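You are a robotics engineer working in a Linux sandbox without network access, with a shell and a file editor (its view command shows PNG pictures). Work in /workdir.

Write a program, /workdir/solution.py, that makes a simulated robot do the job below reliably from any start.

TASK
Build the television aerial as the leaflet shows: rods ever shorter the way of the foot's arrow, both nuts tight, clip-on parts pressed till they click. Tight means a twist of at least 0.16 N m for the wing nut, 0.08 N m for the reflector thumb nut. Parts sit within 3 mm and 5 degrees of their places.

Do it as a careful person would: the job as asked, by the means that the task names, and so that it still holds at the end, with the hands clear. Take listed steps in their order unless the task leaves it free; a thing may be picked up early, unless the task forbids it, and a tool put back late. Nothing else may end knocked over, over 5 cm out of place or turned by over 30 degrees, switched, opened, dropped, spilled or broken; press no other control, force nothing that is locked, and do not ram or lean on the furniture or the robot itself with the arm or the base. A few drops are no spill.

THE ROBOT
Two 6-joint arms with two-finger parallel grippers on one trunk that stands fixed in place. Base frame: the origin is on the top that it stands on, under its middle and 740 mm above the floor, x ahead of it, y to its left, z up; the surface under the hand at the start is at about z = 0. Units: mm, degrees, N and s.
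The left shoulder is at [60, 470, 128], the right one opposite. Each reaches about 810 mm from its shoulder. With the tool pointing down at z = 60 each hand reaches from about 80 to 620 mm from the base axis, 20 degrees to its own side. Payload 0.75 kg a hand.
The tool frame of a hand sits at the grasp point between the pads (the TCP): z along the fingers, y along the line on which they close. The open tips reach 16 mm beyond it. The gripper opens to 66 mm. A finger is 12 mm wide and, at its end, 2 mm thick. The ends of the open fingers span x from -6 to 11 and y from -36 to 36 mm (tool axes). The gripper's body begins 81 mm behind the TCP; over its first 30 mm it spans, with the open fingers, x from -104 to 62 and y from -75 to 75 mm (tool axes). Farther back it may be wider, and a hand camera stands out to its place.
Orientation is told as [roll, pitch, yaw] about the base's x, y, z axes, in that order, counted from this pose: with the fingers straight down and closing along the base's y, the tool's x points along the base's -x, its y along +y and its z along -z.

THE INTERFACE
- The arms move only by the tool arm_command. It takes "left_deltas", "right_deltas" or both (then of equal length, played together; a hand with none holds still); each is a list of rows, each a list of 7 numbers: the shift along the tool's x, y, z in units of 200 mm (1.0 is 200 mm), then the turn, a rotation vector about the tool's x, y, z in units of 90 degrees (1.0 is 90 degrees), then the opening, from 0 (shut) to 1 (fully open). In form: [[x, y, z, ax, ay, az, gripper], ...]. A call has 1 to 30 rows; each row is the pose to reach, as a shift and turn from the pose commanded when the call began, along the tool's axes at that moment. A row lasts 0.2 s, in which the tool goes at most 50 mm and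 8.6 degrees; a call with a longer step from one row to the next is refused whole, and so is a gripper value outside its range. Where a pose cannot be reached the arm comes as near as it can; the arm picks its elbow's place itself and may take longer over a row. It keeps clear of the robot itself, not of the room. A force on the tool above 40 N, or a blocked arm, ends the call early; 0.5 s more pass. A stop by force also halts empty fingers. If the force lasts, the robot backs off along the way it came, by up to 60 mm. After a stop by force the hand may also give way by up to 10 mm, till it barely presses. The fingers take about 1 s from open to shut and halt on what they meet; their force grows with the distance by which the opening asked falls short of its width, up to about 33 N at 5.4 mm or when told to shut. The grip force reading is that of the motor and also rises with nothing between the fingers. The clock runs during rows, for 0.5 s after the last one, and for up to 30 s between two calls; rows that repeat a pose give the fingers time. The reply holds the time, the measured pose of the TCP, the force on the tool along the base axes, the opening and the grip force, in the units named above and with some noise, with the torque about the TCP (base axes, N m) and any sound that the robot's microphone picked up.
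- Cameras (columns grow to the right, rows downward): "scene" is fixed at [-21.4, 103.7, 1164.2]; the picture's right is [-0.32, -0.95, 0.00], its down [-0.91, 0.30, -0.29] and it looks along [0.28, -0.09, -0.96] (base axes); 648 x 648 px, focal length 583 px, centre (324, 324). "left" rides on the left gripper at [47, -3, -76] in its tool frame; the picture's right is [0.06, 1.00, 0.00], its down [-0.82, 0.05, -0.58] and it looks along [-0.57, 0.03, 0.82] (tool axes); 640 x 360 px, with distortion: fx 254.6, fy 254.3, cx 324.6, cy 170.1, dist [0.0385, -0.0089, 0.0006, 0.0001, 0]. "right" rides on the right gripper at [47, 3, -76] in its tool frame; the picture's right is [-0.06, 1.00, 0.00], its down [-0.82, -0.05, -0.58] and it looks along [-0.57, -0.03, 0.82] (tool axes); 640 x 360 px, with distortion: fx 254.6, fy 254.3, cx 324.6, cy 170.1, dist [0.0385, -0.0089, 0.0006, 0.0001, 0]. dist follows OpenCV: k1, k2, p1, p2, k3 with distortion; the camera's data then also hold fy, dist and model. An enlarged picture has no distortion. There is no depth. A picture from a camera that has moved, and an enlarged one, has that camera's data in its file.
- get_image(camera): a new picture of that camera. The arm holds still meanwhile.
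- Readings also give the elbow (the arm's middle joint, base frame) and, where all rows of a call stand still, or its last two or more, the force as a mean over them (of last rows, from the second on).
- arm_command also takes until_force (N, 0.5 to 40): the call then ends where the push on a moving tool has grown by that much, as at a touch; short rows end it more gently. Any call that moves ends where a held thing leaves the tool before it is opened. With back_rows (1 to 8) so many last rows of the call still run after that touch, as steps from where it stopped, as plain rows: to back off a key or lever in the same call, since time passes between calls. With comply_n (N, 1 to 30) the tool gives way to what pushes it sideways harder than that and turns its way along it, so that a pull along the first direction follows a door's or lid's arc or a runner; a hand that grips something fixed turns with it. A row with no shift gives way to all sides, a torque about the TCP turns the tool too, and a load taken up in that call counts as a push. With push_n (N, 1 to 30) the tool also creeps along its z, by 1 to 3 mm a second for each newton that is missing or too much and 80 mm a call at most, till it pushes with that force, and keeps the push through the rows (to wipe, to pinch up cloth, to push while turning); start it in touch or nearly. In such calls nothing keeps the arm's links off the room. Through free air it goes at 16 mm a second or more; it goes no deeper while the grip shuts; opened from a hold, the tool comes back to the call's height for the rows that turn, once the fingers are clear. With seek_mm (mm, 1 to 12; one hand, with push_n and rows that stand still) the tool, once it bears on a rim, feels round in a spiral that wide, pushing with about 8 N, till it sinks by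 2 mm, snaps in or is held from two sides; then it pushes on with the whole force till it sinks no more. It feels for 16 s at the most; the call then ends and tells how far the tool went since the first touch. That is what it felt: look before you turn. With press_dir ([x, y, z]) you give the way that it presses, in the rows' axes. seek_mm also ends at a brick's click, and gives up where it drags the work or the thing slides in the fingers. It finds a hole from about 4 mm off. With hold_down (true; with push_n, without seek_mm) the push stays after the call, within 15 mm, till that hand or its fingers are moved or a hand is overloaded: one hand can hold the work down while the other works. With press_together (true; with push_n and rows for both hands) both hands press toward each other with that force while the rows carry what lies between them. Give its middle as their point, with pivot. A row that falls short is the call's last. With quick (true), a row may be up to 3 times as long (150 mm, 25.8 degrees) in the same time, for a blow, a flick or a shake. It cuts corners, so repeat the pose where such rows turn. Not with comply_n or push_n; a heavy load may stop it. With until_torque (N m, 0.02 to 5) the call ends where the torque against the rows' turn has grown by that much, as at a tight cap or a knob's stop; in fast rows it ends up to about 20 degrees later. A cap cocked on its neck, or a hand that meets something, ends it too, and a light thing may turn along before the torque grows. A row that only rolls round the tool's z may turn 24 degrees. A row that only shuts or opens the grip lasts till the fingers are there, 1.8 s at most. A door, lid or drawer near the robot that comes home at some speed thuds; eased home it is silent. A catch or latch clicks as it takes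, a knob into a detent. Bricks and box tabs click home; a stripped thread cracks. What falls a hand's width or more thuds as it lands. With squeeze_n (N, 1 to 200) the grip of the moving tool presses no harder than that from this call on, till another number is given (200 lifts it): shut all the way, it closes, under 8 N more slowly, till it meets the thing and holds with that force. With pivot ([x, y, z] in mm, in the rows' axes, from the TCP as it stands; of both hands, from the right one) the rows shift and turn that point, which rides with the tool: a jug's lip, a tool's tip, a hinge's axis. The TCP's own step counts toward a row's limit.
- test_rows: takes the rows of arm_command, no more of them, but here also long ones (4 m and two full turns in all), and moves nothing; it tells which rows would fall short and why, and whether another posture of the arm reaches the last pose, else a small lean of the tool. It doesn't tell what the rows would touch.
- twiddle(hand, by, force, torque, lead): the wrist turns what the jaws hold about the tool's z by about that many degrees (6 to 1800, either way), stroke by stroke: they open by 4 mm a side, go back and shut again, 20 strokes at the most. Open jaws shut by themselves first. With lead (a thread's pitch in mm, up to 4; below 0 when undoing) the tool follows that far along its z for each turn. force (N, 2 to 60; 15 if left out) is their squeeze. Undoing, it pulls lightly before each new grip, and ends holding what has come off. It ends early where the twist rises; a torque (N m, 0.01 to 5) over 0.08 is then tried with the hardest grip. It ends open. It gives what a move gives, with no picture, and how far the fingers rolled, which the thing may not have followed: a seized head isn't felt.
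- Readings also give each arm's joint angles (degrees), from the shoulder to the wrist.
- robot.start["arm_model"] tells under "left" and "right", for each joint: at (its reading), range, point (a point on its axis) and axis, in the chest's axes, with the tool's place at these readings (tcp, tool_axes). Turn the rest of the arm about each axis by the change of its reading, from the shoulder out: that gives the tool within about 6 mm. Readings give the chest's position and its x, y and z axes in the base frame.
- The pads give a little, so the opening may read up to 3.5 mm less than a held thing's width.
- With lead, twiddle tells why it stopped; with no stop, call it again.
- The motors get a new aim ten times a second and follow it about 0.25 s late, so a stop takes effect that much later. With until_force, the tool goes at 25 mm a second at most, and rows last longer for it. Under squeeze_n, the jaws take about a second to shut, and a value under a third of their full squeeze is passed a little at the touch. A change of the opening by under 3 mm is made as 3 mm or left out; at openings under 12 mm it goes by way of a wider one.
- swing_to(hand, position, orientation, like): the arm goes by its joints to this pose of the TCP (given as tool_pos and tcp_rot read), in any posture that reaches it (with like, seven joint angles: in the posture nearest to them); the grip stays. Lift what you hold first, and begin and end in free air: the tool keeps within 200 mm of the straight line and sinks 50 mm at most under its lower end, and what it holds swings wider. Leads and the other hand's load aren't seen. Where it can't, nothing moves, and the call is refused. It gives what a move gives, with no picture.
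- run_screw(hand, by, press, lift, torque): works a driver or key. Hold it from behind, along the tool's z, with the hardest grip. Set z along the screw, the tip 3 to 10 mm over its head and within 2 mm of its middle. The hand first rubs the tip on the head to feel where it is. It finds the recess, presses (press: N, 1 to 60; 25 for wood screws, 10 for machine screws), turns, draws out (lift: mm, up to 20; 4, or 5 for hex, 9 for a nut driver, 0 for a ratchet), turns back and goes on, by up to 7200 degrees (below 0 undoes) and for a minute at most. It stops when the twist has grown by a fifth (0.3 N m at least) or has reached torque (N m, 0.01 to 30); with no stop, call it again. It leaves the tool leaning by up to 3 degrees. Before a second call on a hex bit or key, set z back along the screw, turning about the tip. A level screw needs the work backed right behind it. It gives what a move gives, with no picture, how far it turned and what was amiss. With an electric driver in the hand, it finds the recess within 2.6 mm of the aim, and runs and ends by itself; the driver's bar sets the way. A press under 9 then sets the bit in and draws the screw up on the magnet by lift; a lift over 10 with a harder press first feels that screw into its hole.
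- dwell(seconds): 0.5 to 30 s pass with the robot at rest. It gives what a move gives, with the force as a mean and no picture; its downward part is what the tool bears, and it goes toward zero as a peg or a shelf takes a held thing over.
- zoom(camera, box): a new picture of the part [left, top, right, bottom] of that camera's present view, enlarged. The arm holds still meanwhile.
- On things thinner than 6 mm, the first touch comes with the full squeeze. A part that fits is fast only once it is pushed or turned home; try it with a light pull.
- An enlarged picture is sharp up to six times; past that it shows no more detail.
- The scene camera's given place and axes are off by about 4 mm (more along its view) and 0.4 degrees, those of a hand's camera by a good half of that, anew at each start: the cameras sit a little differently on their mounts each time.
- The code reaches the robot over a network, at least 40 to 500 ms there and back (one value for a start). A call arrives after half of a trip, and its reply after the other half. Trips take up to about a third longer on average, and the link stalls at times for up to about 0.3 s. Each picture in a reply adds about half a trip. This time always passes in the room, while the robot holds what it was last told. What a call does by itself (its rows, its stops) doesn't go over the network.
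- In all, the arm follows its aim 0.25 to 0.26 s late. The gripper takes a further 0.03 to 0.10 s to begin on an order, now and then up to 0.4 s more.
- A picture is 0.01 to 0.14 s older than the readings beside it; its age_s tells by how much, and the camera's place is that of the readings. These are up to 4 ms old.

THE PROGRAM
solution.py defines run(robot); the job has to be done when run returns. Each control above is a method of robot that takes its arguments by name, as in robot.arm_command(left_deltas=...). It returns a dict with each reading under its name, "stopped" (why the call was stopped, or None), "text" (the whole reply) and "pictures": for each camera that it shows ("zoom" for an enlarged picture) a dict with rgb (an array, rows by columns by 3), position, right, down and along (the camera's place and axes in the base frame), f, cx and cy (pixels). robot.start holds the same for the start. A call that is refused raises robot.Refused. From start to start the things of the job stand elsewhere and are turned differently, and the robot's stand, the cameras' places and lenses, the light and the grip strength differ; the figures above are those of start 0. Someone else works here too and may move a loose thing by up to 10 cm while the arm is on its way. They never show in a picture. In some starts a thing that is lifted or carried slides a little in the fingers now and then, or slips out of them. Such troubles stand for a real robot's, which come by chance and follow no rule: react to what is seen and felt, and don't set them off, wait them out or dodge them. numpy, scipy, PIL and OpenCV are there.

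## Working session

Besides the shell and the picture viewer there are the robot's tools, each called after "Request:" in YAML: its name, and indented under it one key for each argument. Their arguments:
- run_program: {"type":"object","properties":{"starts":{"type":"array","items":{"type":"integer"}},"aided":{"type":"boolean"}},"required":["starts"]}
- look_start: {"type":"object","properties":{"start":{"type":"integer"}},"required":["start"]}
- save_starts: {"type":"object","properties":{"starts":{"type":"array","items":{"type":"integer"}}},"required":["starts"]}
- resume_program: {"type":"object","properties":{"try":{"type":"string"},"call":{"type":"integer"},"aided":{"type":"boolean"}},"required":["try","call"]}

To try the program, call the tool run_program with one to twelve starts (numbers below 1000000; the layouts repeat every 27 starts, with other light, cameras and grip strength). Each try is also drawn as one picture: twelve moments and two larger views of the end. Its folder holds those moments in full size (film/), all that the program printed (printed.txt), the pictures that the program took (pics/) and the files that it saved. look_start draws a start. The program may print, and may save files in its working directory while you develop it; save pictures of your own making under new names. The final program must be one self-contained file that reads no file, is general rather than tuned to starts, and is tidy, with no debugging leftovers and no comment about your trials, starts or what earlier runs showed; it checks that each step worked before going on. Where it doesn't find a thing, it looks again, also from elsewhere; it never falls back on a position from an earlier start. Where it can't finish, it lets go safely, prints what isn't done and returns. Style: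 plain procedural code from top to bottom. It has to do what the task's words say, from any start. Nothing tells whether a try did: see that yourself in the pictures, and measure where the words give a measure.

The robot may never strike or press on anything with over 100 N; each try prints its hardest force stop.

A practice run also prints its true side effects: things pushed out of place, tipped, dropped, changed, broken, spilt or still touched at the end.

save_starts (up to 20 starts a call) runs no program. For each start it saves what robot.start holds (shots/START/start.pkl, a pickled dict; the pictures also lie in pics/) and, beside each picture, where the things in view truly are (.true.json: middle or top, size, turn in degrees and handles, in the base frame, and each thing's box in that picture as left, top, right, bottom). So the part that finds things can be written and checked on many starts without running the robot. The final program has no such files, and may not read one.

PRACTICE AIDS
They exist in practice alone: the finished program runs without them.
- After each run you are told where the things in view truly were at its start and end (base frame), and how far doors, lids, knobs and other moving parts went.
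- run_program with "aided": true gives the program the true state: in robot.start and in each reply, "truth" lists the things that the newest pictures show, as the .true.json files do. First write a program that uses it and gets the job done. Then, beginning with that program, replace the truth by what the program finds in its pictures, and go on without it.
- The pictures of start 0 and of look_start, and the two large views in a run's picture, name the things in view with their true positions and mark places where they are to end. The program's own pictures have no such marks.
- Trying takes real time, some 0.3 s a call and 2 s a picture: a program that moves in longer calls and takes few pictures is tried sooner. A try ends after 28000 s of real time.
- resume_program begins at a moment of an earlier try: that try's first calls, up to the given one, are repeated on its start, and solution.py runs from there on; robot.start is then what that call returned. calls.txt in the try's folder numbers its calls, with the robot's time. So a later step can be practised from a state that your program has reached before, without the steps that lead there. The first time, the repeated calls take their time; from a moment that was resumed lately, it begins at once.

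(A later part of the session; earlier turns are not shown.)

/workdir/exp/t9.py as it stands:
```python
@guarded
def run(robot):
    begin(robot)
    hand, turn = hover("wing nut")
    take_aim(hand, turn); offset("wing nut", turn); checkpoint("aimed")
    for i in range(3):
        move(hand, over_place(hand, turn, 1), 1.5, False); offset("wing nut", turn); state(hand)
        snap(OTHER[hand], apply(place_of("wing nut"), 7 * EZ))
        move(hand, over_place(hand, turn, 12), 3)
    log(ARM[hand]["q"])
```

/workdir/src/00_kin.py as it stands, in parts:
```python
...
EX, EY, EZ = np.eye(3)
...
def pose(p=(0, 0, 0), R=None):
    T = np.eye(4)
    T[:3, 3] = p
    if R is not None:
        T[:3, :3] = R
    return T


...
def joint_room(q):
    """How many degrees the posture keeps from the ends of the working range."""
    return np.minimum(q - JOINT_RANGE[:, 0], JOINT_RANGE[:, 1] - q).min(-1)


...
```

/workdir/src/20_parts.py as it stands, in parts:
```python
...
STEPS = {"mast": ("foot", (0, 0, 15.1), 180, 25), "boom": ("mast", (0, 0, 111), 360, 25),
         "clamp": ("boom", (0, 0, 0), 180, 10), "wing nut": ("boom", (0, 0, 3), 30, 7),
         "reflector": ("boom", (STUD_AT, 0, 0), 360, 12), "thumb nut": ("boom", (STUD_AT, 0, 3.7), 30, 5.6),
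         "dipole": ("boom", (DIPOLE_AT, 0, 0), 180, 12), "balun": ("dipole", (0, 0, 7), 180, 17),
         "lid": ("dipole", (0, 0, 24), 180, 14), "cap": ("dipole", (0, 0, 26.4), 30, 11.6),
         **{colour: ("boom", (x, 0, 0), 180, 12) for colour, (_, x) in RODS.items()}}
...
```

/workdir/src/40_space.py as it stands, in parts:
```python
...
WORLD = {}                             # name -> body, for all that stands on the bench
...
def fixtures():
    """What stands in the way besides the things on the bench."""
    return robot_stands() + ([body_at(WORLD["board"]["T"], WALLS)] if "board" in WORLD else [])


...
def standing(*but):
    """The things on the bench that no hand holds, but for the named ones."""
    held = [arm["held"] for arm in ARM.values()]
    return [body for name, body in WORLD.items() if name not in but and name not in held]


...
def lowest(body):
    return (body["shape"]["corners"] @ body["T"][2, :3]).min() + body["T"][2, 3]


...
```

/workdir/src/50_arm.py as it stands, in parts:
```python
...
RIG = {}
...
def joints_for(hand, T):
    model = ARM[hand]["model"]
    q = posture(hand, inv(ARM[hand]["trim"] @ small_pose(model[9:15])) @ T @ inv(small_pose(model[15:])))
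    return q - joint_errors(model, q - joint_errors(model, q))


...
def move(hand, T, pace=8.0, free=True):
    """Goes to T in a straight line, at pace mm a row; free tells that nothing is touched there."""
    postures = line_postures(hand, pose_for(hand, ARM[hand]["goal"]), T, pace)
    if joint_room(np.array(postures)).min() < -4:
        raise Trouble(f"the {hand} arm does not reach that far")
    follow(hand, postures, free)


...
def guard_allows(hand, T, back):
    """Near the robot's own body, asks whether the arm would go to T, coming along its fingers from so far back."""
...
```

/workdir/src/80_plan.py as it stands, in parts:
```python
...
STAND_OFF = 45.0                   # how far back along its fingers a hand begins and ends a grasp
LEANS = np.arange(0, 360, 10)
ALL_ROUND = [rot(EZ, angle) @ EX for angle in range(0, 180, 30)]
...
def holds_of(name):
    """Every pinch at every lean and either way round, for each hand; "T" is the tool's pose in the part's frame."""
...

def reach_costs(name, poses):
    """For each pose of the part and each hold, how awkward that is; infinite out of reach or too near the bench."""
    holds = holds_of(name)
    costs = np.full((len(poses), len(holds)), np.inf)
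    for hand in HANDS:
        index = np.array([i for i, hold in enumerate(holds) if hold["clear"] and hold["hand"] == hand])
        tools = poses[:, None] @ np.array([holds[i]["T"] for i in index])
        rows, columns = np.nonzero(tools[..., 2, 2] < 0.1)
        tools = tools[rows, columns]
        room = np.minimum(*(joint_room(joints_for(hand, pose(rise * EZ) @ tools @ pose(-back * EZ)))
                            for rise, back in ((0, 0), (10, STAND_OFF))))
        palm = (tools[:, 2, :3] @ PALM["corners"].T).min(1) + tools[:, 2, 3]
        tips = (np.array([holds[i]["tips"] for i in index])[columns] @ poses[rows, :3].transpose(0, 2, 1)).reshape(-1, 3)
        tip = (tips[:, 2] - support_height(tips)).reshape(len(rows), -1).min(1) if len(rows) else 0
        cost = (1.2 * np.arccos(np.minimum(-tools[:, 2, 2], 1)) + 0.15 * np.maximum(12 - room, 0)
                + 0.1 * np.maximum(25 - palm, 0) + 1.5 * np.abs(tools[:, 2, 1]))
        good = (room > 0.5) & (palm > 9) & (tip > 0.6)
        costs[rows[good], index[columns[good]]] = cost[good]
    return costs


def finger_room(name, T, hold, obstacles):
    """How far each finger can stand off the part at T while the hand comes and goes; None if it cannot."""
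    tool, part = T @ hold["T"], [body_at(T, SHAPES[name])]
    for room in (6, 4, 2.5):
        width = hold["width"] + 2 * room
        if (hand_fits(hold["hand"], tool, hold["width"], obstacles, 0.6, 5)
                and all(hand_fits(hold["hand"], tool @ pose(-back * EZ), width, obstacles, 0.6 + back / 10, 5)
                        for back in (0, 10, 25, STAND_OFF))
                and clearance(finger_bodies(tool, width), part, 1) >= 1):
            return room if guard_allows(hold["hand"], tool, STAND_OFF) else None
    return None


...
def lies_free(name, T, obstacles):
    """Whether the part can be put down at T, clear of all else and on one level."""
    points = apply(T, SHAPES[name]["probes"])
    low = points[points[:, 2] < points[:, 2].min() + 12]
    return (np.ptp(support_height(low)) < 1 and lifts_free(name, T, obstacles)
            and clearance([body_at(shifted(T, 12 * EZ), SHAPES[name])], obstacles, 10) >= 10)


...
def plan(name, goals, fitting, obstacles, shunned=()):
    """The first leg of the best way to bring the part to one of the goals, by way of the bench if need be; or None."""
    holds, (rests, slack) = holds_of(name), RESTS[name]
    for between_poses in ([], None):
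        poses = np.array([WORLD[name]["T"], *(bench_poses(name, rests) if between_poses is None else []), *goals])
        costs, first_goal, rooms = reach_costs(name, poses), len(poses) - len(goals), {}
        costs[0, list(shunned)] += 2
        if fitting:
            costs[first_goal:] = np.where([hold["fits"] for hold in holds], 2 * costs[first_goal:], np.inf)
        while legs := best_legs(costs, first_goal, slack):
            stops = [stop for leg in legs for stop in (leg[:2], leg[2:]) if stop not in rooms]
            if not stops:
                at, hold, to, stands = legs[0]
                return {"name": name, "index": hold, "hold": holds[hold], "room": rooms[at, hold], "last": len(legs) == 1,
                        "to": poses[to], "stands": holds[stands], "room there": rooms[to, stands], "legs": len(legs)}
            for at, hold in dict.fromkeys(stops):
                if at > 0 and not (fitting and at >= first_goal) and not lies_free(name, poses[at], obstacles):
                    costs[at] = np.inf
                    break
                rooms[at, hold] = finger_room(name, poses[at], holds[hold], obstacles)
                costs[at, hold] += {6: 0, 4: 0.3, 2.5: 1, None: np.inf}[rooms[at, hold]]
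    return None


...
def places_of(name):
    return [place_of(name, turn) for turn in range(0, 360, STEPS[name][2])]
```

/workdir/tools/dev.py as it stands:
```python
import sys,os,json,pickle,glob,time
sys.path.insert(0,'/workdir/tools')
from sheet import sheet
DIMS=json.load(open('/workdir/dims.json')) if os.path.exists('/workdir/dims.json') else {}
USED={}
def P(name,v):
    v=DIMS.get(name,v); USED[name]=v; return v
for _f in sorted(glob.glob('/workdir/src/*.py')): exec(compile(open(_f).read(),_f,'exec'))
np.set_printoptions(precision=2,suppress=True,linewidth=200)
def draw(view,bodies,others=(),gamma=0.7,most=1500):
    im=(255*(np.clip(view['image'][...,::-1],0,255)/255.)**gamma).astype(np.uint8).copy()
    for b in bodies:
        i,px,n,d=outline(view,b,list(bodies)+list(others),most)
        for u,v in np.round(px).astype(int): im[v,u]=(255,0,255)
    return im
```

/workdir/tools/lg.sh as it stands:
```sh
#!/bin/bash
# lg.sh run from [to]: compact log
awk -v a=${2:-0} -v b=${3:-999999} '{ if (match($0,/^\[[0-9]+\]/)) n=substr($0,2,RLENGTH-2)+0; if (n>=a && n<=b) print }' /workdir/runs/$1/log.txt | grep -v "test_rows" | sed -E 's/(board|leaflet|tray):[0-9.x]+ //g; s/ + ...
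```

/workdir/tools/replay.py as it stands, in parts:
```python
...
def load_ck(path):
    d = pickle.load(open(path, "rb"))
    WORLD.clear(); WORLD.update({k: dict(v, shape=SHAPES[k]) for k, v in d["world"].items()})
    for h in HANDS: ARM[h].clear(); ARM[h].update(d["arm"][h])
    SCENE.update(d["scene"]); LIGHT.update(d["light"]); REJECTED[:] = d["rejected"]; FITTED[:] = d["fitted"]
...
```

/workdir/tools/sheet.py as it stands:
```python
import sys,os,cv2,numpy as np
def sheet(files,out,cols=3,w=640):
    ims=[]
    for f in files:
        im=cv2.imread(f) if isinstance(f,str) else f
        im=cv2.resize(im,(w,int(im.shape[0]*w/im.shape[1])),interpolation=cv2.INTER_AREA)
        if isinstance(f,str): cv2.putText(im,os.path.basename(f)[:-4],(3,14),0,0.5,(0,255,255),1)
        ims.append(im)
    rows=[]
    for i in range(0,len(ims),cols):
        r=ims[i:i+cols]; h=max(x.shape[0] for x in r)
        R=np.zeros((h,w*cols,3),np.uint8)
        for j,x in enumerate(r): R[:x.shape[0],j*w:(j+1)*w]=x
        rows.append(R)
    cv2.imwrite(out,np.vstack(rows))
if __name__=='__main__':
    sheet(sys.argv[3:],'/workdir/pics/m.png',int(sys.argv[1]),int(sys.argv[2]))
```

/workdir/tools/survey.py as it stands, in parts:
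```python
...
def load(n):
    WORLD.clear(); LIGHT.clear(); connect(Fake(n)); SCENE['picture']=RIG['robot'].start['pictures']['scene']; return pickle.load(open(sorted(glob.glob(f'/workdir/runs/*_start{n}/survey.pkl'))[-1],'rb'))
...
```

```bash
cd /workdir && cat src/88_handle.py exp/harness.py
```

```text
# ---------------------------------------------------------------- taking, putting down and fitting

def pad_point(hand):
    return apply(ARM[hand]["T"], PAD)


def grips(hand):
    """Whether the fingers are as far apart as the part is wide."""
    return -4.5 < ARM[hand]["width"] - ARM[hand]["hold"]["width"] < 3


def check_grip(hand):
    if not grips(hand):
        raise Trouble(f"the {ARM[hand]['held']} is not in the fingers")


def pick_up(leg):
    name, hold = leg["name"], leg["hold"]
    hand, body = hold["hand"], WORLD[leg["name"]]
    arm, opening = ARM[hand], hold["width"] + 2 * leg["room"]
    above = body["T"] @ hold["T"] @ pose(-STAND_OFF * EZ)
    set_fingers(hand, FULL_WIDTH if hand_fits(hand, above, FULL_WIDTH, standing() + fixtures(), 8) else opening)
    travel(hand, above)
    before = body["T"]
    observe(part_views(hand_camera(hand), body), name, search=4)
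    if body["matched"] < 0.55 or gap(before, body["T"])[0] > 10:
        body["T"] = before
        raise Trouble(f"the {name} does not lie as it did")
    body["T"] = like_before(name, body["T"], before)
    set_fingers(hand, opening)
    arm.update(leg=dict(leg, lay=body["T"]), hold=hold, among=opening)
    tool = body["T"] @ hold["T"]
    settle(hand, tool @ pose(-16 * EZ), (2.0, 1.5, 4.0))
    if np.abs(settle(hand, tool, (1.5, 1.5, 1.1), free=False)).max() > 2.8:
        raise Trouble(f"the fingers do not get to the {name}")
    set_fingers(hand, 0)
    arm.update(held=name, grip=inv(hold["T"]))
    check_grip(hand)
    move(hand, shifted(tool, 40 * EZ), 4.0)
    check_grip(hand)
    camera = hand_camera(hand)
    observe([hand_view(camera, pad_point(hand), size) for size in (60, 220)], search=3)


def let_go(hand, opening):
    """Opens the fingers and draws the hand back along them."""
    arm = ARM[hand]
    arm["held"] = None
    set_fingers(hand, opening)
    arm["among"] = None
    move(hand, arm["T"] @ pose(-STAND_OFF * EZ), 5.0)


def put_down(leg):
    name, hand = leg["name"], leg["hold"]["hand"]
    arm, shape = ARM[hand], SHAPES[name]
    tool = leg["to"] @ leg["stands"]["T"]
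    tool = shifted(tool, EZ * (lowest(body_at(leg["to"], shape)) - lowest(body_at(tool @ arm["grip"], shape))))
    travel(hand, shifted(tool, 35 * EZ))
    check_grip(hand)
    move(hand, shifted(tool, -1.5 * EZ), 2.5, free=False)
    let_go(hand, leg["hold"]["width"] + 2 * leg["room there"])
    WORLD[name]["T"] = leg["to"]


def fetch(name, shunned):
    """Takes the part, by way of the bench if need be, till it is held in a way in which it can be fitted."""
    for _ in range(5):
        locate(name)
        leg = plan(name, places_of(name), True, standing(name) + fixtures(), shunned)
        if leg is None:
            raise Trouble(f"there is no way to take the {name}")
        pick_up(leg)
        if leg["last"]:
            return leg
        put_down(leg)
    raise Trouble(f"the {name} does not come to lie as it should")


def empty_hands():
    """After trouble: puts back what is still held, and takes the fingers out from among things."""
    for hand, arm in ARM.items():
        name = arm["held"]
        if name and grips(hand):
            move(hand, shifted(arm["T"], 35 * EZ), 4.0)
        if name and grips(hand):
            leg = arm["leg"]
            put_down({**leg, "to": leg["lay"], "stands": leg["hold"], "room there": leg["room"]})
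        elif name or arm["among"]:
            let_go(hand, max(arm["among"], arm["width"] + 4))
            if name:
                WORLD[name]["T"] = laid_down(WORLD[name]["T"], SHAPES[name], middle(WORLD[name]) + EZ)


def over_place(hand, turn, height):
    """The tool's pose that has the held part so high over its place."""
    arm = ARM[hand]
    return place_of(arm["held"], turn) @ pose(height * EZ) @ inv(arm["grip"])


def offset(name, turn):
    """Where the part is, as seen from its place."""
    return inv(place_of(name, turn)) @ WORLD[name]["T"]


def beside_place(hand, turn):
    """A pose of the tool a little over and beside the place, from which its camera sees where the part is to go."""
    arm, name = ARM[hand], ARM[hand]["held"]
    parent, _, _, entry = STEPS[name]
    aim, points = apply(place_of(name), entry * EZ), apply(WORLD[parent]["T"], SHAPES[parent]["probes"])
    points = points[np.argsort(np.linalg.norm(points - aim, axis=1))[:120:2]]
    over, obstacles, options = over_place(hand, turn, entry + 14), standing() + fixtures(), []
    for mm, angle in [(0, 0), *itertools.product((14, 26), range(0, 360, 45))]:
        T = shifted(over, mm * rot(EZ, angle) @ EX)
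        load = [body_at(T @ arm["grip"], SHAPES[name])]
        if hand_fits(hand, T, arm["width"], obstacles, 7, 9) and clearance(load, obstacles, 7) >= 7:
            options.append((seen_share(hand, T, arm["width"], points, load + [WORLD[n] for n in FITTED]) - mm / 250, T))
    return max(options, key=lambda option: option[0], default=(0, over))[1]


def take_aim(hand, turn):
    """Measures with both cameras how the held part stands to its place, and brings it over that."""
    name = ARM[hand]["held"]
    entry = STEPS[name][3]
    for _ in range(3):
        before = ARM[hand]["grip"]
        close_look((apply(place_of(name), entry * EZ) + apply(WORLD[name]["T"], (entry - 14) * EZ)) / 2, search=5)
        if WORLD[name]["matched"] > 0.6 and max(gap(before, ARM[hand]["grip"])) < 2.5:
            break
    else:
        raise Trouble(f"the {name} is not to be made out in the fingers")
    settle(hand, over_place(hand, turn, entry + 9), (1.5, 1.5, 4))
    check_grip(hand)


def bring_to_place(leg):
    name, hand = leg["name"], leg["hold"]["hand"]
    parent, _, _, entry = STEPS[name]
    turn = round(np.degrees(rotvec(inv(place_of(name)) @ leg["to"])[2]) / 30) * 30
    travel(hand, beside_place(hand, turn))
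    check_grip(hand)
    seated = over_place(hand, turn, 0)
    coming = finger_bodies(seated, FULL_WIDTH) + [body_at(seated, PALM), body_at(place_of(name, turn), SHAPES[name])]
    station(OTHER[hand], apply(place_of(name), entry * EZ), [WORLD[name], WORLD[parent]], coming)
    return turn


def lower_into_place(hand, turn, enough):
    """Lowers the part gently till it is no more than so high over its place, lifting it a little where it catches."""
    name, caught, aside = ARM[hand]["held"], 0, np.zeros(3)
    height = entry = STEPS[name][3]
    take_aim(hand, turn)
    while caught < 16:
        move(hand, shifted(over_place(hand, turn, max(height - 7, enough - 6)), aside), 1.5, free=False)
        check_grip(hand)
        reached = offset(name, turn)[2, 3]
        if reached < enough:
            return
        if reached > height - 2.5:
            caught += 1
            aside = 0.1 * caught * rot(EZ, 137.5 * caught) @ EX
            if caught % 3 == 0 and reached > entry - 4:
                move(hand, over_place(hand, turn, entry + 14), 4.0)
                move(hand, beside_place(hand, turn), 4.0)
                take_aim(hand, turn)
            else:
                move(hand, shifted(over_place(hand, turn, reached + 4), aside), 3.0)
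                if caught % 3 == 0:
                    close_look(apply(place_of(name), entry * EZ), search=3)
        height = min(reached, height)
    raise Trouble(f"the {name} does not go into its place")


# ================= development harness (not part of the final program)
import pickle, time, traceback, os, json, sys, functools
np.set_printoptions(precision=2, suppress=True, linewidth=200)
DEV = {"n": 0, "pic": 0}
LOG = open("log.txt", "w", buffering=1)
def log(*a): print(f"[{DEV['n']}]", *a, file=LOG)
class Proxy:
    def __init__(s, robot): s.r = robot; s.start = robot.start; s.Refused = robot.Refused
    def __getattr__(s, name):
        def call(**k):
            DEV["n"] += 1
            r = getattr(s.r, name)(**k)
            if name not in ("zoom", "get_image"):
                extra = {a: b for a, b in r.items() if not a.startswith(("left_", "right_", "chest", "left joints", "right joints", "every")) and a not in ("text", "pictures", "clock", "truth") and b}
                if extra: log("   !", name, str(extra)[:90 if name == "test_rows" else 600])
                DEV["text"] = r["text"]
            return r
        return call
def checkpoint(label):
    world = {k: {a: b for a, b in v.items() if a != "shape"} for k, v in WORLD.items()}
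    pickle.dump(dict(n=DEV["n"], world=world, arm=ARM, scene=SCENE, light=LIGHT, rejected=REJECTED, fitted=FITTED), open(f"ck_{label}.pkl".replace(" ", "_"), "wb"))
    log("checkpoint", label)
def restore(path, robot):
    d = pickle.load(open(path, "rb")); RIG["robot"] = robot
    WORLD.clear(); WORLD.update({k: dict(v, shape=SHAPES[k]) for k, v in d["world"].items()})
    for h in HANDS: ARM[h].clear(); ARM[h].update({"among": None, **d["arm"][h]})
    SCENE.update(d["scene"]); LIGHT.update(d["light"]); REJECTED[:] = d["rejected"]; FITTED[:] = d["fitted"]; DEV["n"] = d["n"]
def drawn(view, bodies):
    im = (255 * (np.clip(view["image"][..., ::-1], 0, 255) / 255.) ** 0.7).astype(np.uint8).copy()
    for b in bodies:
        if shows(view, b):
            for u, v in np.round(outline(view, b, list(WORLD.values()), 1200)[1]).astype(int): im[v, u] = (255, 0, 255)
    return im
def brief(v):
    if isinstance(v, np.ndarray) and v.shape == (4, 4): return f"T{v[:3,3].round(1)}"
    if isinstance(v, dict): return f"leg({v['name']},{v['hold']['hand']},w{v['hold']['width']},room {v['room']},legs {v['legs']})" if "legs" in v else "{..}"
    if isinstance(v, (list, tuple)) and len(v) and isinstance(v[0], (dict, np.ndarray)): return f"[{len(v)}]"
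    return str(np.round(v, 2) if isinstance(v, (float, np.ndarray)) else v)
def traced(name):
    f = globals()[name]
    def g(*a, **k):
        log(">", name, *map(brief, a), *(f"{x}={brief(y)}" for x, y in k.items()))
        try: r = f(*a, **k)
        except Trouble as e: log("<", name, "TROUBLE", e); raise
        if r is not None: log("<", name, brief(r))
        return r
    globals()[name] = g
_observe = observe
def observe(views, loose=None, search=0.0):
    for b in WORLD.values(): b["seen"] = 0
    old = {k: b["T"] for k, b in WORLD.items()}; tools = {h: ARM[h]["T"] for h in HANDS}; grips = {h: ARM[h].get("grip") for h in HANDS}
    _observe(views, loose, search)
    hands = sorted({v["camera"]["hand"] for v in views})
    log("  observe", " ".join(f"{h} d{ARM[h]['T'][:3,3]-tools[h][:3,3]}/{gap(tools[h],ARM[h]['T'])[1]:.1f}" for h in hands),
        " ".join(f"{k}:{b['matched']:.2f}x{b['seen']}" for k, b in WORLD.items() if b["seen"]),
        f"moved {middle(WORLD[loose])-apply(old[loose],SHAPES[loose]['centre'])}/{gap(old[loose],WORLD[loose]['T'])[1]:.1f}" if loose else "")
    for h in hands:
        if ARM[h]["held"]:
            n = ARM[h]["held"]; e = ARM[h]["grip"] @ ARM[h]["hold"]["T"]
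            log("     grip", apply(e, PAD) - PAD, np.degrees(rotvec(e)), "width", ARM[h]["width"])
    ims = [cv2.resize(drawn(v, WORLD.values()), (640, 358)) for v in views][:4]
    ims += [ims[0] * 0] * (len(ims) % 2)
    cv2.imwrite(f"o{DEV['n']:04d}.jpg", np.vstack([np.hstack(ims[i:i + 2]) for i in range(0, len(ims), 2)]))
_settle = settle
def settle(hand, T, within, free=True):
    n = DEV["n"]; r = _settle(hand, T, within, free)
    log("  settle", DEV["n"] - n, "calls, miss", r, f"{gap(T, ARM[hand]['T'])[1]:.1f} bias", ARM[hand]["bias"], "F", ARM[hand]["force"])
    return r
_recognise = recognise
def recognise(views, name, *a, **k):
    r = _recognise(views, name, *a, **k)
    if r and k.get("also"): log("  recognise", name, {x: round(float(r[x]), 2) for x in ("score", "edges", "colour", "shown", "seen")}, "off", np.round(gap(r["T"], k["also"][0]), 1))
    return r
_offset = offset
def offset(name, turn):
    r = _offset(name, turn); log("  offset", name, r[:3, 3], np.degrees(rotvec(r))); return r
_follow = follow
def follow(hand, postures, free=True):
    a = ARM[hand]; q0, b0 = a["q"], a["bias"]; way = np.sign(np.round(leading(hand, postures)[-1] - command_for(hand, postures[-1]), 3))
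    _follow(hand, postures, free)
    DEV.setdefault("moves", []).append(dict(hand=hand, q0=q0, goal=postures[-1], q=a["q"], way=way, bias=b0, free=free, n=len(postures), held=a["held"], known=a["known"], F=a["force"], call=DEV["n"]))
def begin(robot):
    robot = Proxy(robot)
    if os.path.exists("/workdir/resume.txt"):
        restore(open("/workdir/resume.txt").read().strip(), robot); return True
    connect(robot); return False
def finish():
    checkpoint("end")
    pickle.dump(DEV.get("moves"), open("moves.pkl", "wb"))
    log("cpu", round(time.process_time())); print("calls", DEV["n"], "cpu", round(time.process_time()))
for _n in "inspect search plan pick_up put_down station let_go lower_into_place empty_hands".split(): traced(_n)
def state(hand):
    a = ARM[hand]; log("   lag", a["T"][:3, 3] - pose_for(hand, 2 * a["sent"] - command_for(hand, a["sent"]))[:3, 3], "F", a["force"], "M", a["torque"], "w", a["width"])
```

Request:
resume_program:
  try: "022_start1"
  call: 202

```text
start 1: the program ran to its end; ended at 444 s after 31 calls; force stops 0; side effects: none; picture: runs/024_start1/film.png
truly, at the start (base frame, mm): aerial boom middle [205.0, 20.0, 20.0], turned -90.0 degrees; boom clamp middle [113.0, -293.0, 6.0], turned -138.0 degrees; reflector grid middle [388.0, 418.0, 58.0], turned -86.0 degrees; balun board middle [400.0, 285.0, 24.0], turned -90.0 degrees; aerial mast middle [168.0, 307.0, 18.0], turned 142.0 degrees; wing nut middle [213.0, -397.0, 15.0], turned 169.0 degrees; red aerial rod middle [385.0, -330.0, 21.0], turned -90.0 degrees; orange aerial rod middle [385.0, -225.0, 21.0], turned -90.0 degrees; yellow aerial rod middle [385.0, -400.0, 21.0], turned -90.0 degrees; green aerial rod middle [385.0, -295.0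, 21.0], turned -90.0 degrees; blue aerial rod middle [385.0, -365.0, 21.0], turned -90.0 degrees; white aerial rod middle [385.0, -260.0, 21.0], turned -90.0 degrees; reflector thumb nut middle [273.0, -269.0, 15.0], turned 37.0 degrees; dipole loop middle [360.0, 350.0, 26.0], turned -90.0 degrees; grey dipole lid middle [315.0, 285.0, 13.0], turned -90.0 degrees; aerial foot middle [365.0, 30.0, 28.0], turned -90.0 degrees
truly, at the end (base frame, mm): aerial boom middle [365.0, 31.0, 132.0], turned -90.0 degrees; boom clamp middle [365.0, 31.0, 132.0], turned 90.0 degrees; reflector grid middle [388.0, 418.0, 58.0], turned -86.0 degrees; balun board middle [400.0, 285.0, 24.0], turned -90.0 degrees; aerial mast middle [365.0, 30.0, 84.0], turned 90.0 degrees; wing nut middle [204.0, -6.0, 17.0], turned 152.0 degrees; red aerial rod middle [385.0, -330.0, 21.0], turned -90.0 degrees; orange aerial rod middle [385.0, -225.0, 21.0], turned -90.0 degrees; yellow aerial rod middle [385.0, -400.0, 21.0], turned -90.0 degrees; green aerial rod middle [385.0, -295.0, 21.0], turned -90.0 degrees; blue aerial rod middle [385.0, -365.0, 21.0], turned -90.0 degrees; white aerial rod middle [385.0, -260.0, 21.0], turned -90.0 degrees; reflector thumb nut middle [273.0, -269.0, 15.0], turned 37.0 degrees; dipole loop middle [360.0, 350.0, 26.0], turned -90.0 degrees; grey dipole lid middle [315.0, 285.0, 13.0], turned -90.0 degrees; red dust cap middle [508.0, 296.0, 17.0], turned -93.0 degrees
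Traceback (most recent call last):
  File "solution.py", line 2179, in hover
    leg = fetch(name, shunned)
  File "solution.py", line 1980, in fetch
    raise Trouble(f"there is no way to take the {name}")
<run_path>.Trouble: there is no way to take the wing nut
calls 233 cpu 7
```

```bash
cd /workdir && W=170 tools/lg.sh 024_start1 0; ls runs/024_start1; cat tools/replay.py; cat /tmp/p.py
```

```text
[202] > inspect wing nut
[207] observe right d[-0.88 1.4 0.57]/0.8 red:0.84x405 yellow:0.83x500 green:0.85x314 blue:0.89x438 white:0.92x61 wing nut:0.70x608 moved [ 2.29 -1.19 -1.07]/5.5
[207] recognise wing nut {'score': 1.21, 'edges': 0.8, 'colour': 0.81, 'shown': 1.0, 'seen': 278.0} off [ 2.9 14.5]
[207] observe right d[0.28 0.02 0.42]/0.1 red:0.83x394 yellow:0.83x500 green:0.85x313 blue:0.91x438 white:0.93x55 wing nut:0.84x552 moved [0.05 0.14 0.87]/0.6
[207] < inspect True
[207] > plan wing nut [12] True [23] []
[212] < plan leg(wing nut,right,w35.5,room 6,legs 2)
[212] > pick_up leg(wing nut,right,w35.5,room 6,legs 2)
[216] observe right d[-0.49 -0.01 -1.04]/0.7 red:0.81x16 yellow:0.98x322 green:0.82x38 wing nut:0.85x548 thumb nut:0.99x150 moved [-0.24 0.64 -1.34]/0.5
[218] settle 1 calls, miss [ 0.1 1.02 -0.21] 0.4 bias [ 0.03 -0.02 -0.24 -0.04 0.11 0.04] F [ 2.8 1.8 -0.2]
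[220] settle 2 calls, miss [-0.71 0.86 -0.8 ] 0.0 bias [ 0.03 -0.02 -0.24 -0.04 0.11 0.04] F [-0.8 0.7 2.4]
[224] observe right d[ 0.42 -0.44 -0.79]/0.2 wing nut:0.88x412 
[224] grip [ 0.89 -0.14 0.55] [ 1.77 1.04 -0.1 ] width 33.6
[224] > put_down leg(wing nut,right,w35.5,room 6,legs 2)
[227] > let_go right 47.5
[229] > inspect wing nut
[233] observe left d[-0.58 0.17 0.54]/0.1 foot:1.00x442 wing nut:0.85x556 moved [-3.59 0.35 -0.07]/2.1
[233] recognise wing nut {'score': 1.07, 'edges': 0.8, 'colour': 0.54, 'shown': 1.0, 'seen': 250.0} off [3.7 2.1]
[233] observe left d[ 0.19 -0.89 0.26]/0.4 foot:1.00x442 wing nut:0.86x556 moved [ 0.17 -2.03 -0.1 ]/0.6
[233] < inspect True
[233] > plan wing nut [12] True [23] []
[233] TROUBLE there is no way to take the wing nut
Traceback (most recent call last):
 File "solution.py", line 2199, in run
 try: f(robot)
 ~^^^^^^^
 File "solution.py", line 2206, in run
 hand, turn = hover("wing nut")
 ~~~~~^^^^^^^^^^^^
 File "solution.py", line 2179, in hover
 leg = fetch(name, shunned)
 File "solution.py", line 1980, in fetch
 raise Trouble(f"there is no way to take the {name}")
<run_path>.Trouble: there is no way to take the wing nut
[233] checkpoint end
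[233] cpu 7
calls.txt
ck_end.pkl
film
film.png
log.txt
moves.pkl
o0207.jpg
o0216.jpg
o0224.jpg
o0233.jpg
pics
printed.txt
solution.py
from dev import *
def load_ck(path):
    d = pickle.load(open(path, "rb"))
    WORLD.clear(); WORLD.update({k: dict(v, shape=SHAPES[k]) for k, v in d["world"].items()})
    for h in HANDS: ARM[h].clear(); ARM[h].update(d["arm"][h])
    SCENE.update(d["scene"]); LIGHT.update(d["light"]); REJECTED[:] = d["rejected"]; FITTED[:] = d["fitted"]
def load_pic(f):
    j=json.load(open(f[:-4]+'.json')); j['rgb']=cv2.imread(f)[...,::-1]; return j
COL={'mast':(0,255,255),'foot':(0,255,0),'boom':(255,0,255)}
def big(view,box,k,bodies=None,gamma=0.55):
    x0,y0,x1,y1=box
    im=(255*(np.clip(view['image'][y0:y1,x0:x1,::-1],0,255)/255.)**gamma).astype(np.uint8)
    im=cv2.resize(im,None,fx=k,fy=k,interpolation=cv2.INTER_CUBIC)
    for n,b in WORLD.items():
        if bodies is not None and n not in bodies or not shows(view,b): continue
        for u,v in outline(view,b,list(WORLD.values()),3000)[1]:
            cv2.circle(im,(int((u-x0+.5)*k),int((v-y0+.5)*k)),1,COL.get(n,(0,0,255)),-1)
    return im
import sys; sys.path.insert(0,'/workdir/tools')
from survey import *
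for n in map(int,sys.argv[1:]):
    WORLD.clear(); connect(Fake(n)); W,A,S,_=pickle.load(open(f'/tmp/world{n}.pkl','rb'))
    for k,T in W.items(): WORLD[k]=body_at(T,SHAPES[k])
    for h in HANDS: ARM[h].update(A[h])
    print('---',n)
    for name in STEPS:
        if name not in WORLD: WORLD[name]=body_at(place_of(name),SHAPES[name]); continue
        t=time.time(); out=[]
        for i in range(4):
            obs=standing(name)+fixtures()
            leg=plan(name,places_of(name),True,obs)
            if leg is None: out.append('NONE'); break
            h=leg['hold']; T0=WORLD[name]['T']@h['T']; T1=leg['to']@leg['stands']['T']
            tl=lambda T:np.degrees(np.arccos(-T[2,2]))
            out.append(f"{h['hand']} w{h['width']} lift{lifts_free(name,WORLD[name]['T'],obs)} tilt {tl(T0):.0f}->{tl(T1):.0f} room {leg['room']},{leg['room there']} q {joint_room(joints_for(h['hand'],T0)):.0f},{joint_room(joints_for(h['hand'],T1)):.0f} to {leg['to'][:3,3].round()}")
            WORLD[name]['T']=leg['to']
            if leg['last']: break
        print(f'{name:10s} {time.time()-t:.1f}s',' | '.join(out)); WORLD[name]['T']=place_of(name)
```

```bash
cd /workdir && export OMP_NUM_THREADS=1 && cat tools/dev.py && cat > /tmp/d1.py <<'E'
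import sys; sys.path.insert(0,'/workdir/tools')
from replay import *
import dev
load_ck('/workdir/runs/024_start1/ck_end.pkl')
dev.guard_allows=lambda *a: True
name='wing nut'; T=WORLD[name]['T']; print(T.round(2), lowest(WORLD[name]))
holds=holds_of(name)
poses=np.array([T,*places_of(name)])
c=reach_costs(name,poses)
for i,h in enumerate(holds):
    if h['fits'] and h['clear']: print(i,h['hand'],c[:,i].round(1), finger_room(name,T,h,standing(name)+fixtures()), [finger_room(name,p,h,standing(name)+fixtures()) for p in poses[1:]])
E
python /tmp/d1.py
```

```text
import sys,os,json,pickle,glob,time
sys.path.insert(0,'/workdir/tools')
from sheet import sheet
DIMS=json.load(open('/workdir/dims.json')) if os.path.exists('/workdir/dims.json') else {}
USED={}
def P(name,v):
    v=DIMS.get(name,v); USED[name]=v; return v
for _f in sorted(glob.glob('/workdir/src/*.py')): exec(compile(open(_f).read(),_f,'exec'))
np.set_printoptions(precision=2,suppress=True,linewidth=200)
def draw(view,bodies,others=(),gamma=0.7,most=1500):
    im=(255*(np.clip(view['image'][...,::-1],0,255)/255.)**gamma).astype(np.uint8).copy()
    for b in bodies:
        i,px,n,d=outline(view,b,list(bodies)+list(others),most)
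        for u,v in np.round(px).astype(int): im[v,u]=(255,0,255)
    return im
[[ -0.88  -0.47   0.   211.61]
 [  0.47  -0.88   0.01  -1.69]
 [ -0.     0.01   1.     8.  ]
 [  0.     0.     0.     1.  ]] 7.957761502518425
0 left [ 0. inf inf inf inf inf inf inf inf inf inf inf inf] 6 [None, None, None, None, 6, 6, 6, None, None, 6, 6, None]
36 left [ 0. inf inf inf inf inf inf inf inf inf inf inf inf] 6 [6, None, None, 6, 6, None, None, None, None, None, 6, 6]
1152 right [ 0. inf inf inf inf inf inf inf inf inf inf inf inf] 6 [None, None, None, None, None, None, None, None, None, None, None, None]
1188 right [ 0. inf inf inf inf inf inf inf inf inf inf inf inf] 6 [None, None, None, None, None, None, None, None, None, None, None, None]
```

View /workdir/runs/024_start1/o0233.jpg

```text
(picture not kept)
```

```bash
cd /workdir && export OMP_NUM_THREADS=1 && cat >> /tmp/d1.py <<'E'
for i in (0,1152):
  h=holds[i]
  for p in poses[1:]:
    tool=p@h['T']; print(h['hand'],tool[:3,3].round(),joints_for(h['hand'],tool).round(),joints_for(h['hand'],pose(10*EZ)@tool@pose(-45*EZ)).round())
print(RIG.get('robot'))
import pickle
s=pickle.load(open('/workdir/shots/0/start.pkl','rb')); print(s['arm_model'])
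E
python /tmp/d1.py
```

```text
[[ -0.88  -0.47   0.   211.61]
 [  0.47  -0.88   0.01  -1.69]
 [ -0.     0.01   1.     8.  ]
 [  0.     0.     0.     1.  ]] 7.957761502518425
0 left [ 0. inf inf inf inf inf inf inf inf inf inf inf inf] 6 [None, None, None, None, 6, 6, 6, None, None, 6, 6, None]
36 left [ 0. inf inf inf inf inf inf inf inf inf inf inf inf] 6 [6, None, None, 6, 6, None, None, None, None, None, 6, 6]
1152 right [ 0. inf inf inf inf inf inf inf inf inf inf inf inf] 6 [None, None, None, None, None, None, None, None, None, None, None, None]
1188 right [ 0. inf inf inf inf inf inf inf inf inf inf inf inf] 6 [None, None, None, None, None, None, None, None, None, None, None, None]
left [374.  32. 155.] [ 56.  42.  40.  -3.  98. -32.] [ 56.  52.  11.  -3. 117. -32.]
left [376.  32. 155.] [56. 42. 40. -3. 98. -2.] [ 56.  52.  11.  -3. 117.  -2.]
left [377.  33. 155.] [56. 42. 41. -3. 98. 27.] [ 56.  52.  11.  -3. 117.  27.]
left [377.  35. 155.] [56. 41. 42. -3. 97. 57.] [ 56.  52.  11.  -3. 117.  57.]
left [377.  36. 155.] [56. 40. 43. -3. 96. 87.] [ 56.  51.  11.  -3. 117.  87.]
left [376.  37. 155.] [ 56.  40.  45.  -3.  96. 117.] [ 56.  47.  20.  -3. 113. 117.]
left [374.  38. 155.] [ 56.  39.  45.  -3.  95. 148.] [ 56.  46.  22.  -3. 112. 147.]
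left [373.  37. 155.] [ 56.  39.  45.  -3.  95. 178.] [ 56.  46.  22.  -3. 112. 178.]
left [371.  36. 155.] [  57.   40.   45.   -3.   96. -152.] [  57.   47.   20.   -3.  113. -152.]
left [371.  35. 155.] [  57.   40.   44.   -3.   96. -122.] [  57.   50.   14.   -3.  116. -122.]
left [371.  33. 155.] [ 57.  41.  42.  -3.  97. -92.] [ 57.  52.  11.  -3. 117. -92.]
left [373.  32. 155.] [ 57.  42.  41.  -3.  98. -62.] [ 57.  52.  11.  -3. 117. -62.]
right [374.  32. 155.] [ 58.  58.  11.   0. 113. 148.] [ 58.  53.  11.   0. 118. 148.]
right [376.  32. 155.] [ 58.  58.  11.   0. 113. 118.] [ 58.  53.  11.   0. 118. 118.]
right [377.  33. 155.] [ 57.  58.  11.   0. 113.  88.] [ 58.  53.  11.   0. 118.  88.]
right [377.  35. 155.] [ 58.  58.  11.   0. 113.  58.] [ 58.  53.  11.   0. 118.  58.]
right [377.  36. 155.] [ 58.  58.  11.   0. 113.  28.] [ 58.  53.  11.   0. 118.  28.]
right [376.  37. 155.] [ 58.  58.  11.   0. 113.  -2.] [ 58.  53.  11.   0. 118.  -2.]
right [374.  38. 155.] [ 58.  58.  11.   0. 113. -32.] [ 58.  53.  11.   0. 118. -32.]
right [373.  37. 155.] [ 58.  58.  11.   0. 113. -61.] [ 58.  53.  11.   0. 118. -61.]
right [371.  36. 155.] [ 58.  58.  11.   0. 113. -91.] [ 58.  53.  11.   0. 118. -91.]
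right [371.  35. 155.] [  58.   58.   11.    0.  114. -121.] [  58.   53.   11.    0.  118. -121.]
right [371.  33. 155.] [  58.   58.   11.    0.  114. -152.] [  58.   53.   11.    0.  118. -152.]
right [373.  32. 155.] [ 58.  58.  11.   0. 114. 178.] [ 58.  53.  11.   0. 118. 178.]
None
{'left': {'at': [54.93, 35.36, 0.0, 34.11, 0.03, 111.52, 54.57], 'range': [[-175.0, 175.0], [-104.0, 70.0], [0.0, 0.0], [2.0, 178.0], [-175.0, 175.0], [-105.0, 126.0], [-175.0, 175.0]], 'point': [[60.0, 470.0, -48.0], [60.0, 470.0, 0.0], [60.0, 470.0, 0.0], [187.7, 288.2, 210.2], [295.3, 134.9, 280.3], [349.1, 58.2, 315.4], [348.0, 59.7, 210.7]], 'axis': [[0.0, 0.0, -1.0], [0.8184, 0.5746, 0.0], [0.0, 0.0, 0.0], [0.8184, 0.5746, 0.0], [-0.5382, 0.7665, -0.3506], [0.8185, 0.5745, -0.0005], [0.0105, -0.014, 0.9998]], 'slides': [False, False, False, False, False, False, False], 'tcp': [347.1, 61.0, 115.7], 'tool_axes': [[-0.9999, 0.0056, 0.0098], [0.0057, 0.9999, 0.014], [-0.0097, 0.014, -0.9999]]}, 'right': {'at': [30.57, 1.54, 0.0, 85.38, -0.05, 93.92, 30.43], 'range': [[-175.0, 175.0], [-104.0, 70.0], [0.0, 0.0], [2.0, 178.0], [-175.0, 175.0], [-105.0, 126.0], [-175.0, 175.0]], 'point': [[60.0, -470.0, -48.0], [60.0, -470.0, 0.0], [60.0, -470.0, 0.0], [118.2, -435.6, 298.3], [290.1, -334.1, 309.1], [376.1, -283.3, 314.4], [374.8, -284.1, 209.7]], 'axis': [[0.0, 0.0, 1.0], [-0.5086, 0.861, 0.0], [0.0, 0.0, 0.0], [-0.5086, 0.861, 0.0], [0.8598, 0.5079, 0.0537], [-0.5086, 0.861, -0.0009], [-0.0123, -0.0083, -0.9999]], 'slides': [False, False, False, False, False, False, False], 'tcp': [373.7, -284.9, 114.7], 'tool_axes': [[-0.9999, -0.0015, 0.0115], [-0.0016, 1.0, -0.0082], [-0.0115, -0.0083, -0.9999]]}}
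```

```bash
cd /workdir && export OMP_NUM_THREADS=1 && python - <<'E'
import sys; sys.path.insert(0,'tools'); from ed import *
f='src/80_plan.py'
sub(f,'''def reach_costs(name, poses):
    """For each pose of the part and each hold, how awkward that is; infinite out of reach or too near the bench."""''','''def reach_costs(name, poses, ways_out):
    """For each pose of the part and each hold, how awkward that is; infinite out of reach or too near the bench.
    A way out tells how far the hand has to be able to go up, and back along its fingers."""''')
sub(f,'''        room = np.minimum(*(joint_room(joints_for(hand, pose(rise * EZ) @ tools @ pose(-back * EZ)))
                            for rise, back in ((0, 0), (10, STAND_OFF))))''','''        room = np.min([joint_room(joints_for(hand, pose(rise * EZ) @ tools @ pose(-back * EZ)))
                       for rise, back in [(0, 0), *ways_out]], 0)''')
sub(f,'''def finger_room(name, T, hold, obstacles):''','''def finger_room(name, T, hold, obstacles, stand_off):''')
sub(f,'for back in (0, 10, 25, STAND_OFF))','for back in (0, 8, 16, stand_off))')
sub(f,'guard_allows(hold["hand"], tool, STAND_OFF)','guard_allows(hold["hand"], tool, stand_off)')
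sub(f,'''        costs, first_goal, rooms = reach_costs(name, poses), len(poses) - len(goals), {}
        costs[0, list(shunned)] += 2
        if fitting:
            costs[first_goal:] = np.where([hold["fits"] for hold in holds], 2 * costs[first_goal:], np.inf)''','''        costs, first_goal, rooms = reach_costs(name, poses, [(10, STAND_OFF)]), len(poses) - len(goals), {}
        costs[0, list(shunned)] += 2
        if fitting:
            at_place = reach_costs(name, poses[first_goal:], [(STEPS[name][3] + 14, 0), (0, SHORT_STAND_OFF)])
            costs[first_goal:] = np.where([hold["fits"] for hold in holds], 2 * at_place, np.inf)''')
sub(f,'''                if at > 0 and not (fitting and at >= first_goal) and not lies_free(name, poses[at], obstacles):''','''                fitted = fitting and at >= first_goal
                if at > 0 and not fitted and not lies_free(name, poses[at], obstacles):''')
sub(f,'finger_room(name, poses[at], holds[hold], obstacles)','finger_room(name, poses[at], holds[hold], obstacles, SHORT_STAND_OFF if fitted else STAND_OFF)')
sub(f,'''LEANS = np''','''SHORT_STAND_OFF = 22.0             # that far will do up on the aerial, where the arms are nearly stretched
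LEANS = np''')
f='src/88_handle.py'
sub(f,'''    move(hand, arm["T"] @ pose(-STAND_OFF * EZ), 5.0)''','''    ends = [arm["T"] @ pose(-back * EZ) for back in np.arange(STAND_OFF, 0, -5)]
    move(hand, next((T for T in ends if joint_room(joints_for(hand, T)) > -2), arm["T"]), 5.0)''')
E
cat > /tmp/d1.py <<'E'
import sys; sys.path.insert(0,'/workdir/tools')
from replay import *
import dev
load_ck('/workdir/runs/024_start1/ck_end.pkl')
dev.guard_allows=lambda *a: True
name='wing nut'
leg=plan(name,places_of(name),True,standing(name)+fixtures()); print(leg and (leg['hold']['hand'],leg['legs'],joints_for(leg['hold']['hand'],leg['to']@leg['hold']['T'])))
E
python /tmp/d1.py && echo /workdir/runs/024_start1/ck_end.pkl > resume.txt && python tools/build.py exp/harness.py exp/common.py exp/t9.py
```

```text
('left', 1, array([ 56.16,  39.31,  45.31,  -2.88,  95.25, 147.53]))
2217 lines
```

Request:
resume_program:
  try: "024_start1"
  call: 233

```text
start 1: the program ran to its end; ended at 590 s after 98 calls; force stops 0; side effects: aerial wing nut is still touched; picture: runs/025_start1/film.png
truly, at the start (base frame, mm): aerial boom middle [205.0, 20.0, 20.0], turned -90.0 degrees; boom clamp middle [113.0, -293.0, 6.0], turned -138.0 degrees; reflector grid middle [388.0, 418.0, 58.0], turned -86.0 degrees; balun board middle [400.0, 285.0, 24.0], turned -90.0 degrees; aerial mast middle [168.0, 307.0, 18.0], turned 142.0 degrees; wing nut middle [213.0, -397.0, 15.0], turned 169.0 degrees; red aerial rod middle [385.0, -330.0, 21.0], turned -90.0 degrees; orange aerial rod middle [385.0, -225.0, 21.0], turned -90.0 degrees; yellow aerial rod middle [385.0, -400.0, 21.0], turned -90.0 degrees; green aerial rod middle [385.0, -295.0, 21.0], turned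 -90.0 degrees; blue aerial rod middle [385.0, -365.0, 21.0], turned -90.0 degrees; white aerial rod middle [385.0, -260.0, 21.0], turned -90.0 degrees; reflector thumb nut middle [273.0, -269.0, 15.0], turned 37.0 degrees; dipole loop middle [360.0, 350.0, 26.0], turned -90.0 degrees; grey dipole lid middle [315.0, 285.0, 13.0], turned -90.0 degrees; aerial foot middle [365.0, 30.0, 28.0], turned -90.0 degrees
truly, at the end (base frame, mm): aerial boom middle [365.0, 32.0, 139.0], turned -90.0 degrees; boom clamp middle [365.0, 32.0, 139.0], turned 90.0 degrees; reflector grid middle [388.0, 418.0, 58.0], turned -86.0 degrees; balun board middle [400.0, 285.0, 24.0], turned -90.0 degrees; aerial mast middle [365.0, 31.0, 91.0], turned 90.0 degrees; wing nut middle [365.0, 31.0, 158.0], turned 90.0 degrees; red aerial rod middle [385.0, -330.0, 21.0], turned -90.0 degrees; orange aerial rod middle [385.0, -225.0, 21.0], turned -90.0 degrees; yellow aerial rod middle [385.0, -400.0, 21.0], turned -90.0 degrees; green aerial rod middle [385.0, -295.0, 21.0], turned -90.0 degrees; blue aerial rod middle [385.0, -365.0, 21.0], turned -90.0 degrees; white aerial rod middle [385.0, -260.0, 21.0], turned -90.0 degrees; reflector thumb nut middle [273.0, -269.0, 15.0], turned 37.0 degrees; dipole loop middle [360.0, 350.0, 26.0], turned -90.0 degrees; grey dipole lid middle [315.0, 285.0, 13.0], turned -90.0 degrees; red dust cap middle [508.0, 296.0, 17.0], turned -93.0 degrees
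calls 331 cpu 9
```

```bash
cd /workdir && W=190 tools/lg.sh 025_start1 0 | tail -42; ls runs/025_start1/*.jpg | tr '\n' ' '; python tools/sheet.py 2 800 runs/025_start1/s*.jpg
```

```text
[240] recognise wing nut {'score': 1.12, 'edges': 0.77, 'colour': 0.71, 'shown': 1.0, 'seen': 281.0} off [0.3 0.5]
[240] observe right d[-0.01 -0.02 -0.01]/0.0 wing nut:0.91x562 moved [ 0.03 -0.06 0.03]/0.1
[240] < inspect True
[240] > plan wing nut [12] True [23] []
[270] < plan leg(wing nut,right,w35.5,room 6,legs 2)
[270] > pick_up leg(wing nut,right,w35.5,room 6,legs 2)
[275] observe right d[0.43 0.52 1.24]/0.2 foot:0.88x384 dipole:0.80x97 lid:0.96x486 balun:0.81x383 wing nut:0.92x572 mast:0.97x68 moved [ 0.26 -0.08 0.06]/0.3
[277] settle 1 calls, miss [ 0.94 -0.22 1.08] 0.2 bias [ 0.03 -0.03 -0.1 0.03 0.04 -0. ] F [ 0.2 1.1 -0.7]
[278] settle 1 calls, miss [ 0.22 -0.14 0.36] 0.1 bias [ 0.03 -0.03 -0.1 0.03 0.04 -0. ] F [ 0.1 -1.4 -1.9]
[282] observe right d[ 0.24 -0.12 -0.55]/0.1 foot:0.93x235 balun:0.83x312 wing nut:0.98x492 
[282] grip [ 0.25 -0.07 -1.95] [-0.22 -0.81 -0.33] width 33.6
[282] > put_down leg(wing nut,right,w35.5,room 6,legs 2)
[284] > let_go right 47.5
[286] > inspect wing nut
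[293] observe left d[-0.16 -0.35 0.27]/0.2 wing nut:0.90x598 moved [1.61 0.62 0.02]/1.0
[293] recognise wing nut {'score': 1.05, 'edges': 0.77, 'colour': 0.57, 'shown': 1.0, 'seen': 305.0} off [ 1.8 178.9]
[293] observe left d[ 0.01 0.03 -0.02]/0.0 wing nut:0.89x598 moved [-0.01 0.02 -0.08]/0.6
[293] < inspect True
[293] > plan wing nut [12] True [23] []
[294] < plan leg(wing nut,left,w13.8,room 6,legs 1)
[294] > pick_up leg(wing nut,left,w13.8,room 6,legs 1)
[298] observe left d[-0.5 0.46 -1.54]/0.2 wing nut:0.94x578 moved [0.09 0.68 0.1 ]/0.2
[300] settle 1 calls, miss [ 0.8 -0.37 0.21] 0.1 bias [ 0.05 0.13 -0.05 -0.09 0.11 0.07] F [ 0.2 -0.3 -1.5]
[301] settle 1 calls, miss [-0.89 -0.47 -0.2 ] 0.4 bias [ 0.05 0.13 -0.05 -0.09 0.11 0.07] F [ 1.2 -2.2 0. ]
[305] observe left d[ 0.61 -0.04 1.32]/0.1 wing nut:0.96x390 
[305] grip [1.14 0.18 0.38] [ 0.24 0.1 -0.61] width 12.9
[308] > station right [373.29 35.71 144.12] [2] [4]
[317] checkpoint over_wing nut
[321] observe left d[-0.12 -0.39 -1.54]/0.1 right d[0.51 0.67 1.17]/0.2 foot:0.89x938 dipole:0.86x721 reflector:0.96x529 lid:0.89x428 boom:0.90x1419 balun:0.76x500 clamp:0.91x808 wing nut:0.
[321] grip [0.83 0.14 0.93] [ 0.5 -0.36 -0.13] width 12.9
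[322] settle 1 calls, miss [ 0.18 -0.46 1.66] 0.0 bias [ 0.03 0.1 0.02 -0.08 0.02 0.05] F [ 4.3 -7.4 2.1]
[322] offset wing nut [-0.19 -0.45 14.34] [-0.02 0.03 0. ]
[322] checkpoint aimed
[323] offset wing nut [-0.13 0.19 5.15] [-0.32 0.42 0.05]
[323] lag [-0.29 0. 3.99] F [-1.8 3.3 -2.2] M [-0.08 0.05 -0.01] w 12.9
[326] offset wing nut [-0.89 -0.45 4.87] [-0.43 0.62 -0.04]
[326] lag [ 0.32 -0.69 3.7 ] F [-0.3 -0.3 2.6] M [-0.14 -0.13 0.03] w 12.9
[329] offset wing nut [-0.17 0.29 4.96] [-0.33 0.52 -0.04]
[329] lag [-0.4 -0. 3.79] F [-1.1 1.6 -1.6] M [-0.14 -0.22 0.02] w 12.9
[331] [ 55.73 39.16 42.65 -2.13 98.14 147.11]
[331] checkpoint end
[331] cpu 9
runs/025_start1/o0240.jpg runs/025_start1/o0275.jpg runs/025_start1/o0282.jpg runs/025_start1/o0293.jpg runs/025_start1/o0298.jpg runs/025_start1/o0305.jpg runs/025_start1/o0321.jpg runs/025_start1/s0324.jpg runs/025_start1/s0327.jpg runs/025_start1/s0330.jpg 
```

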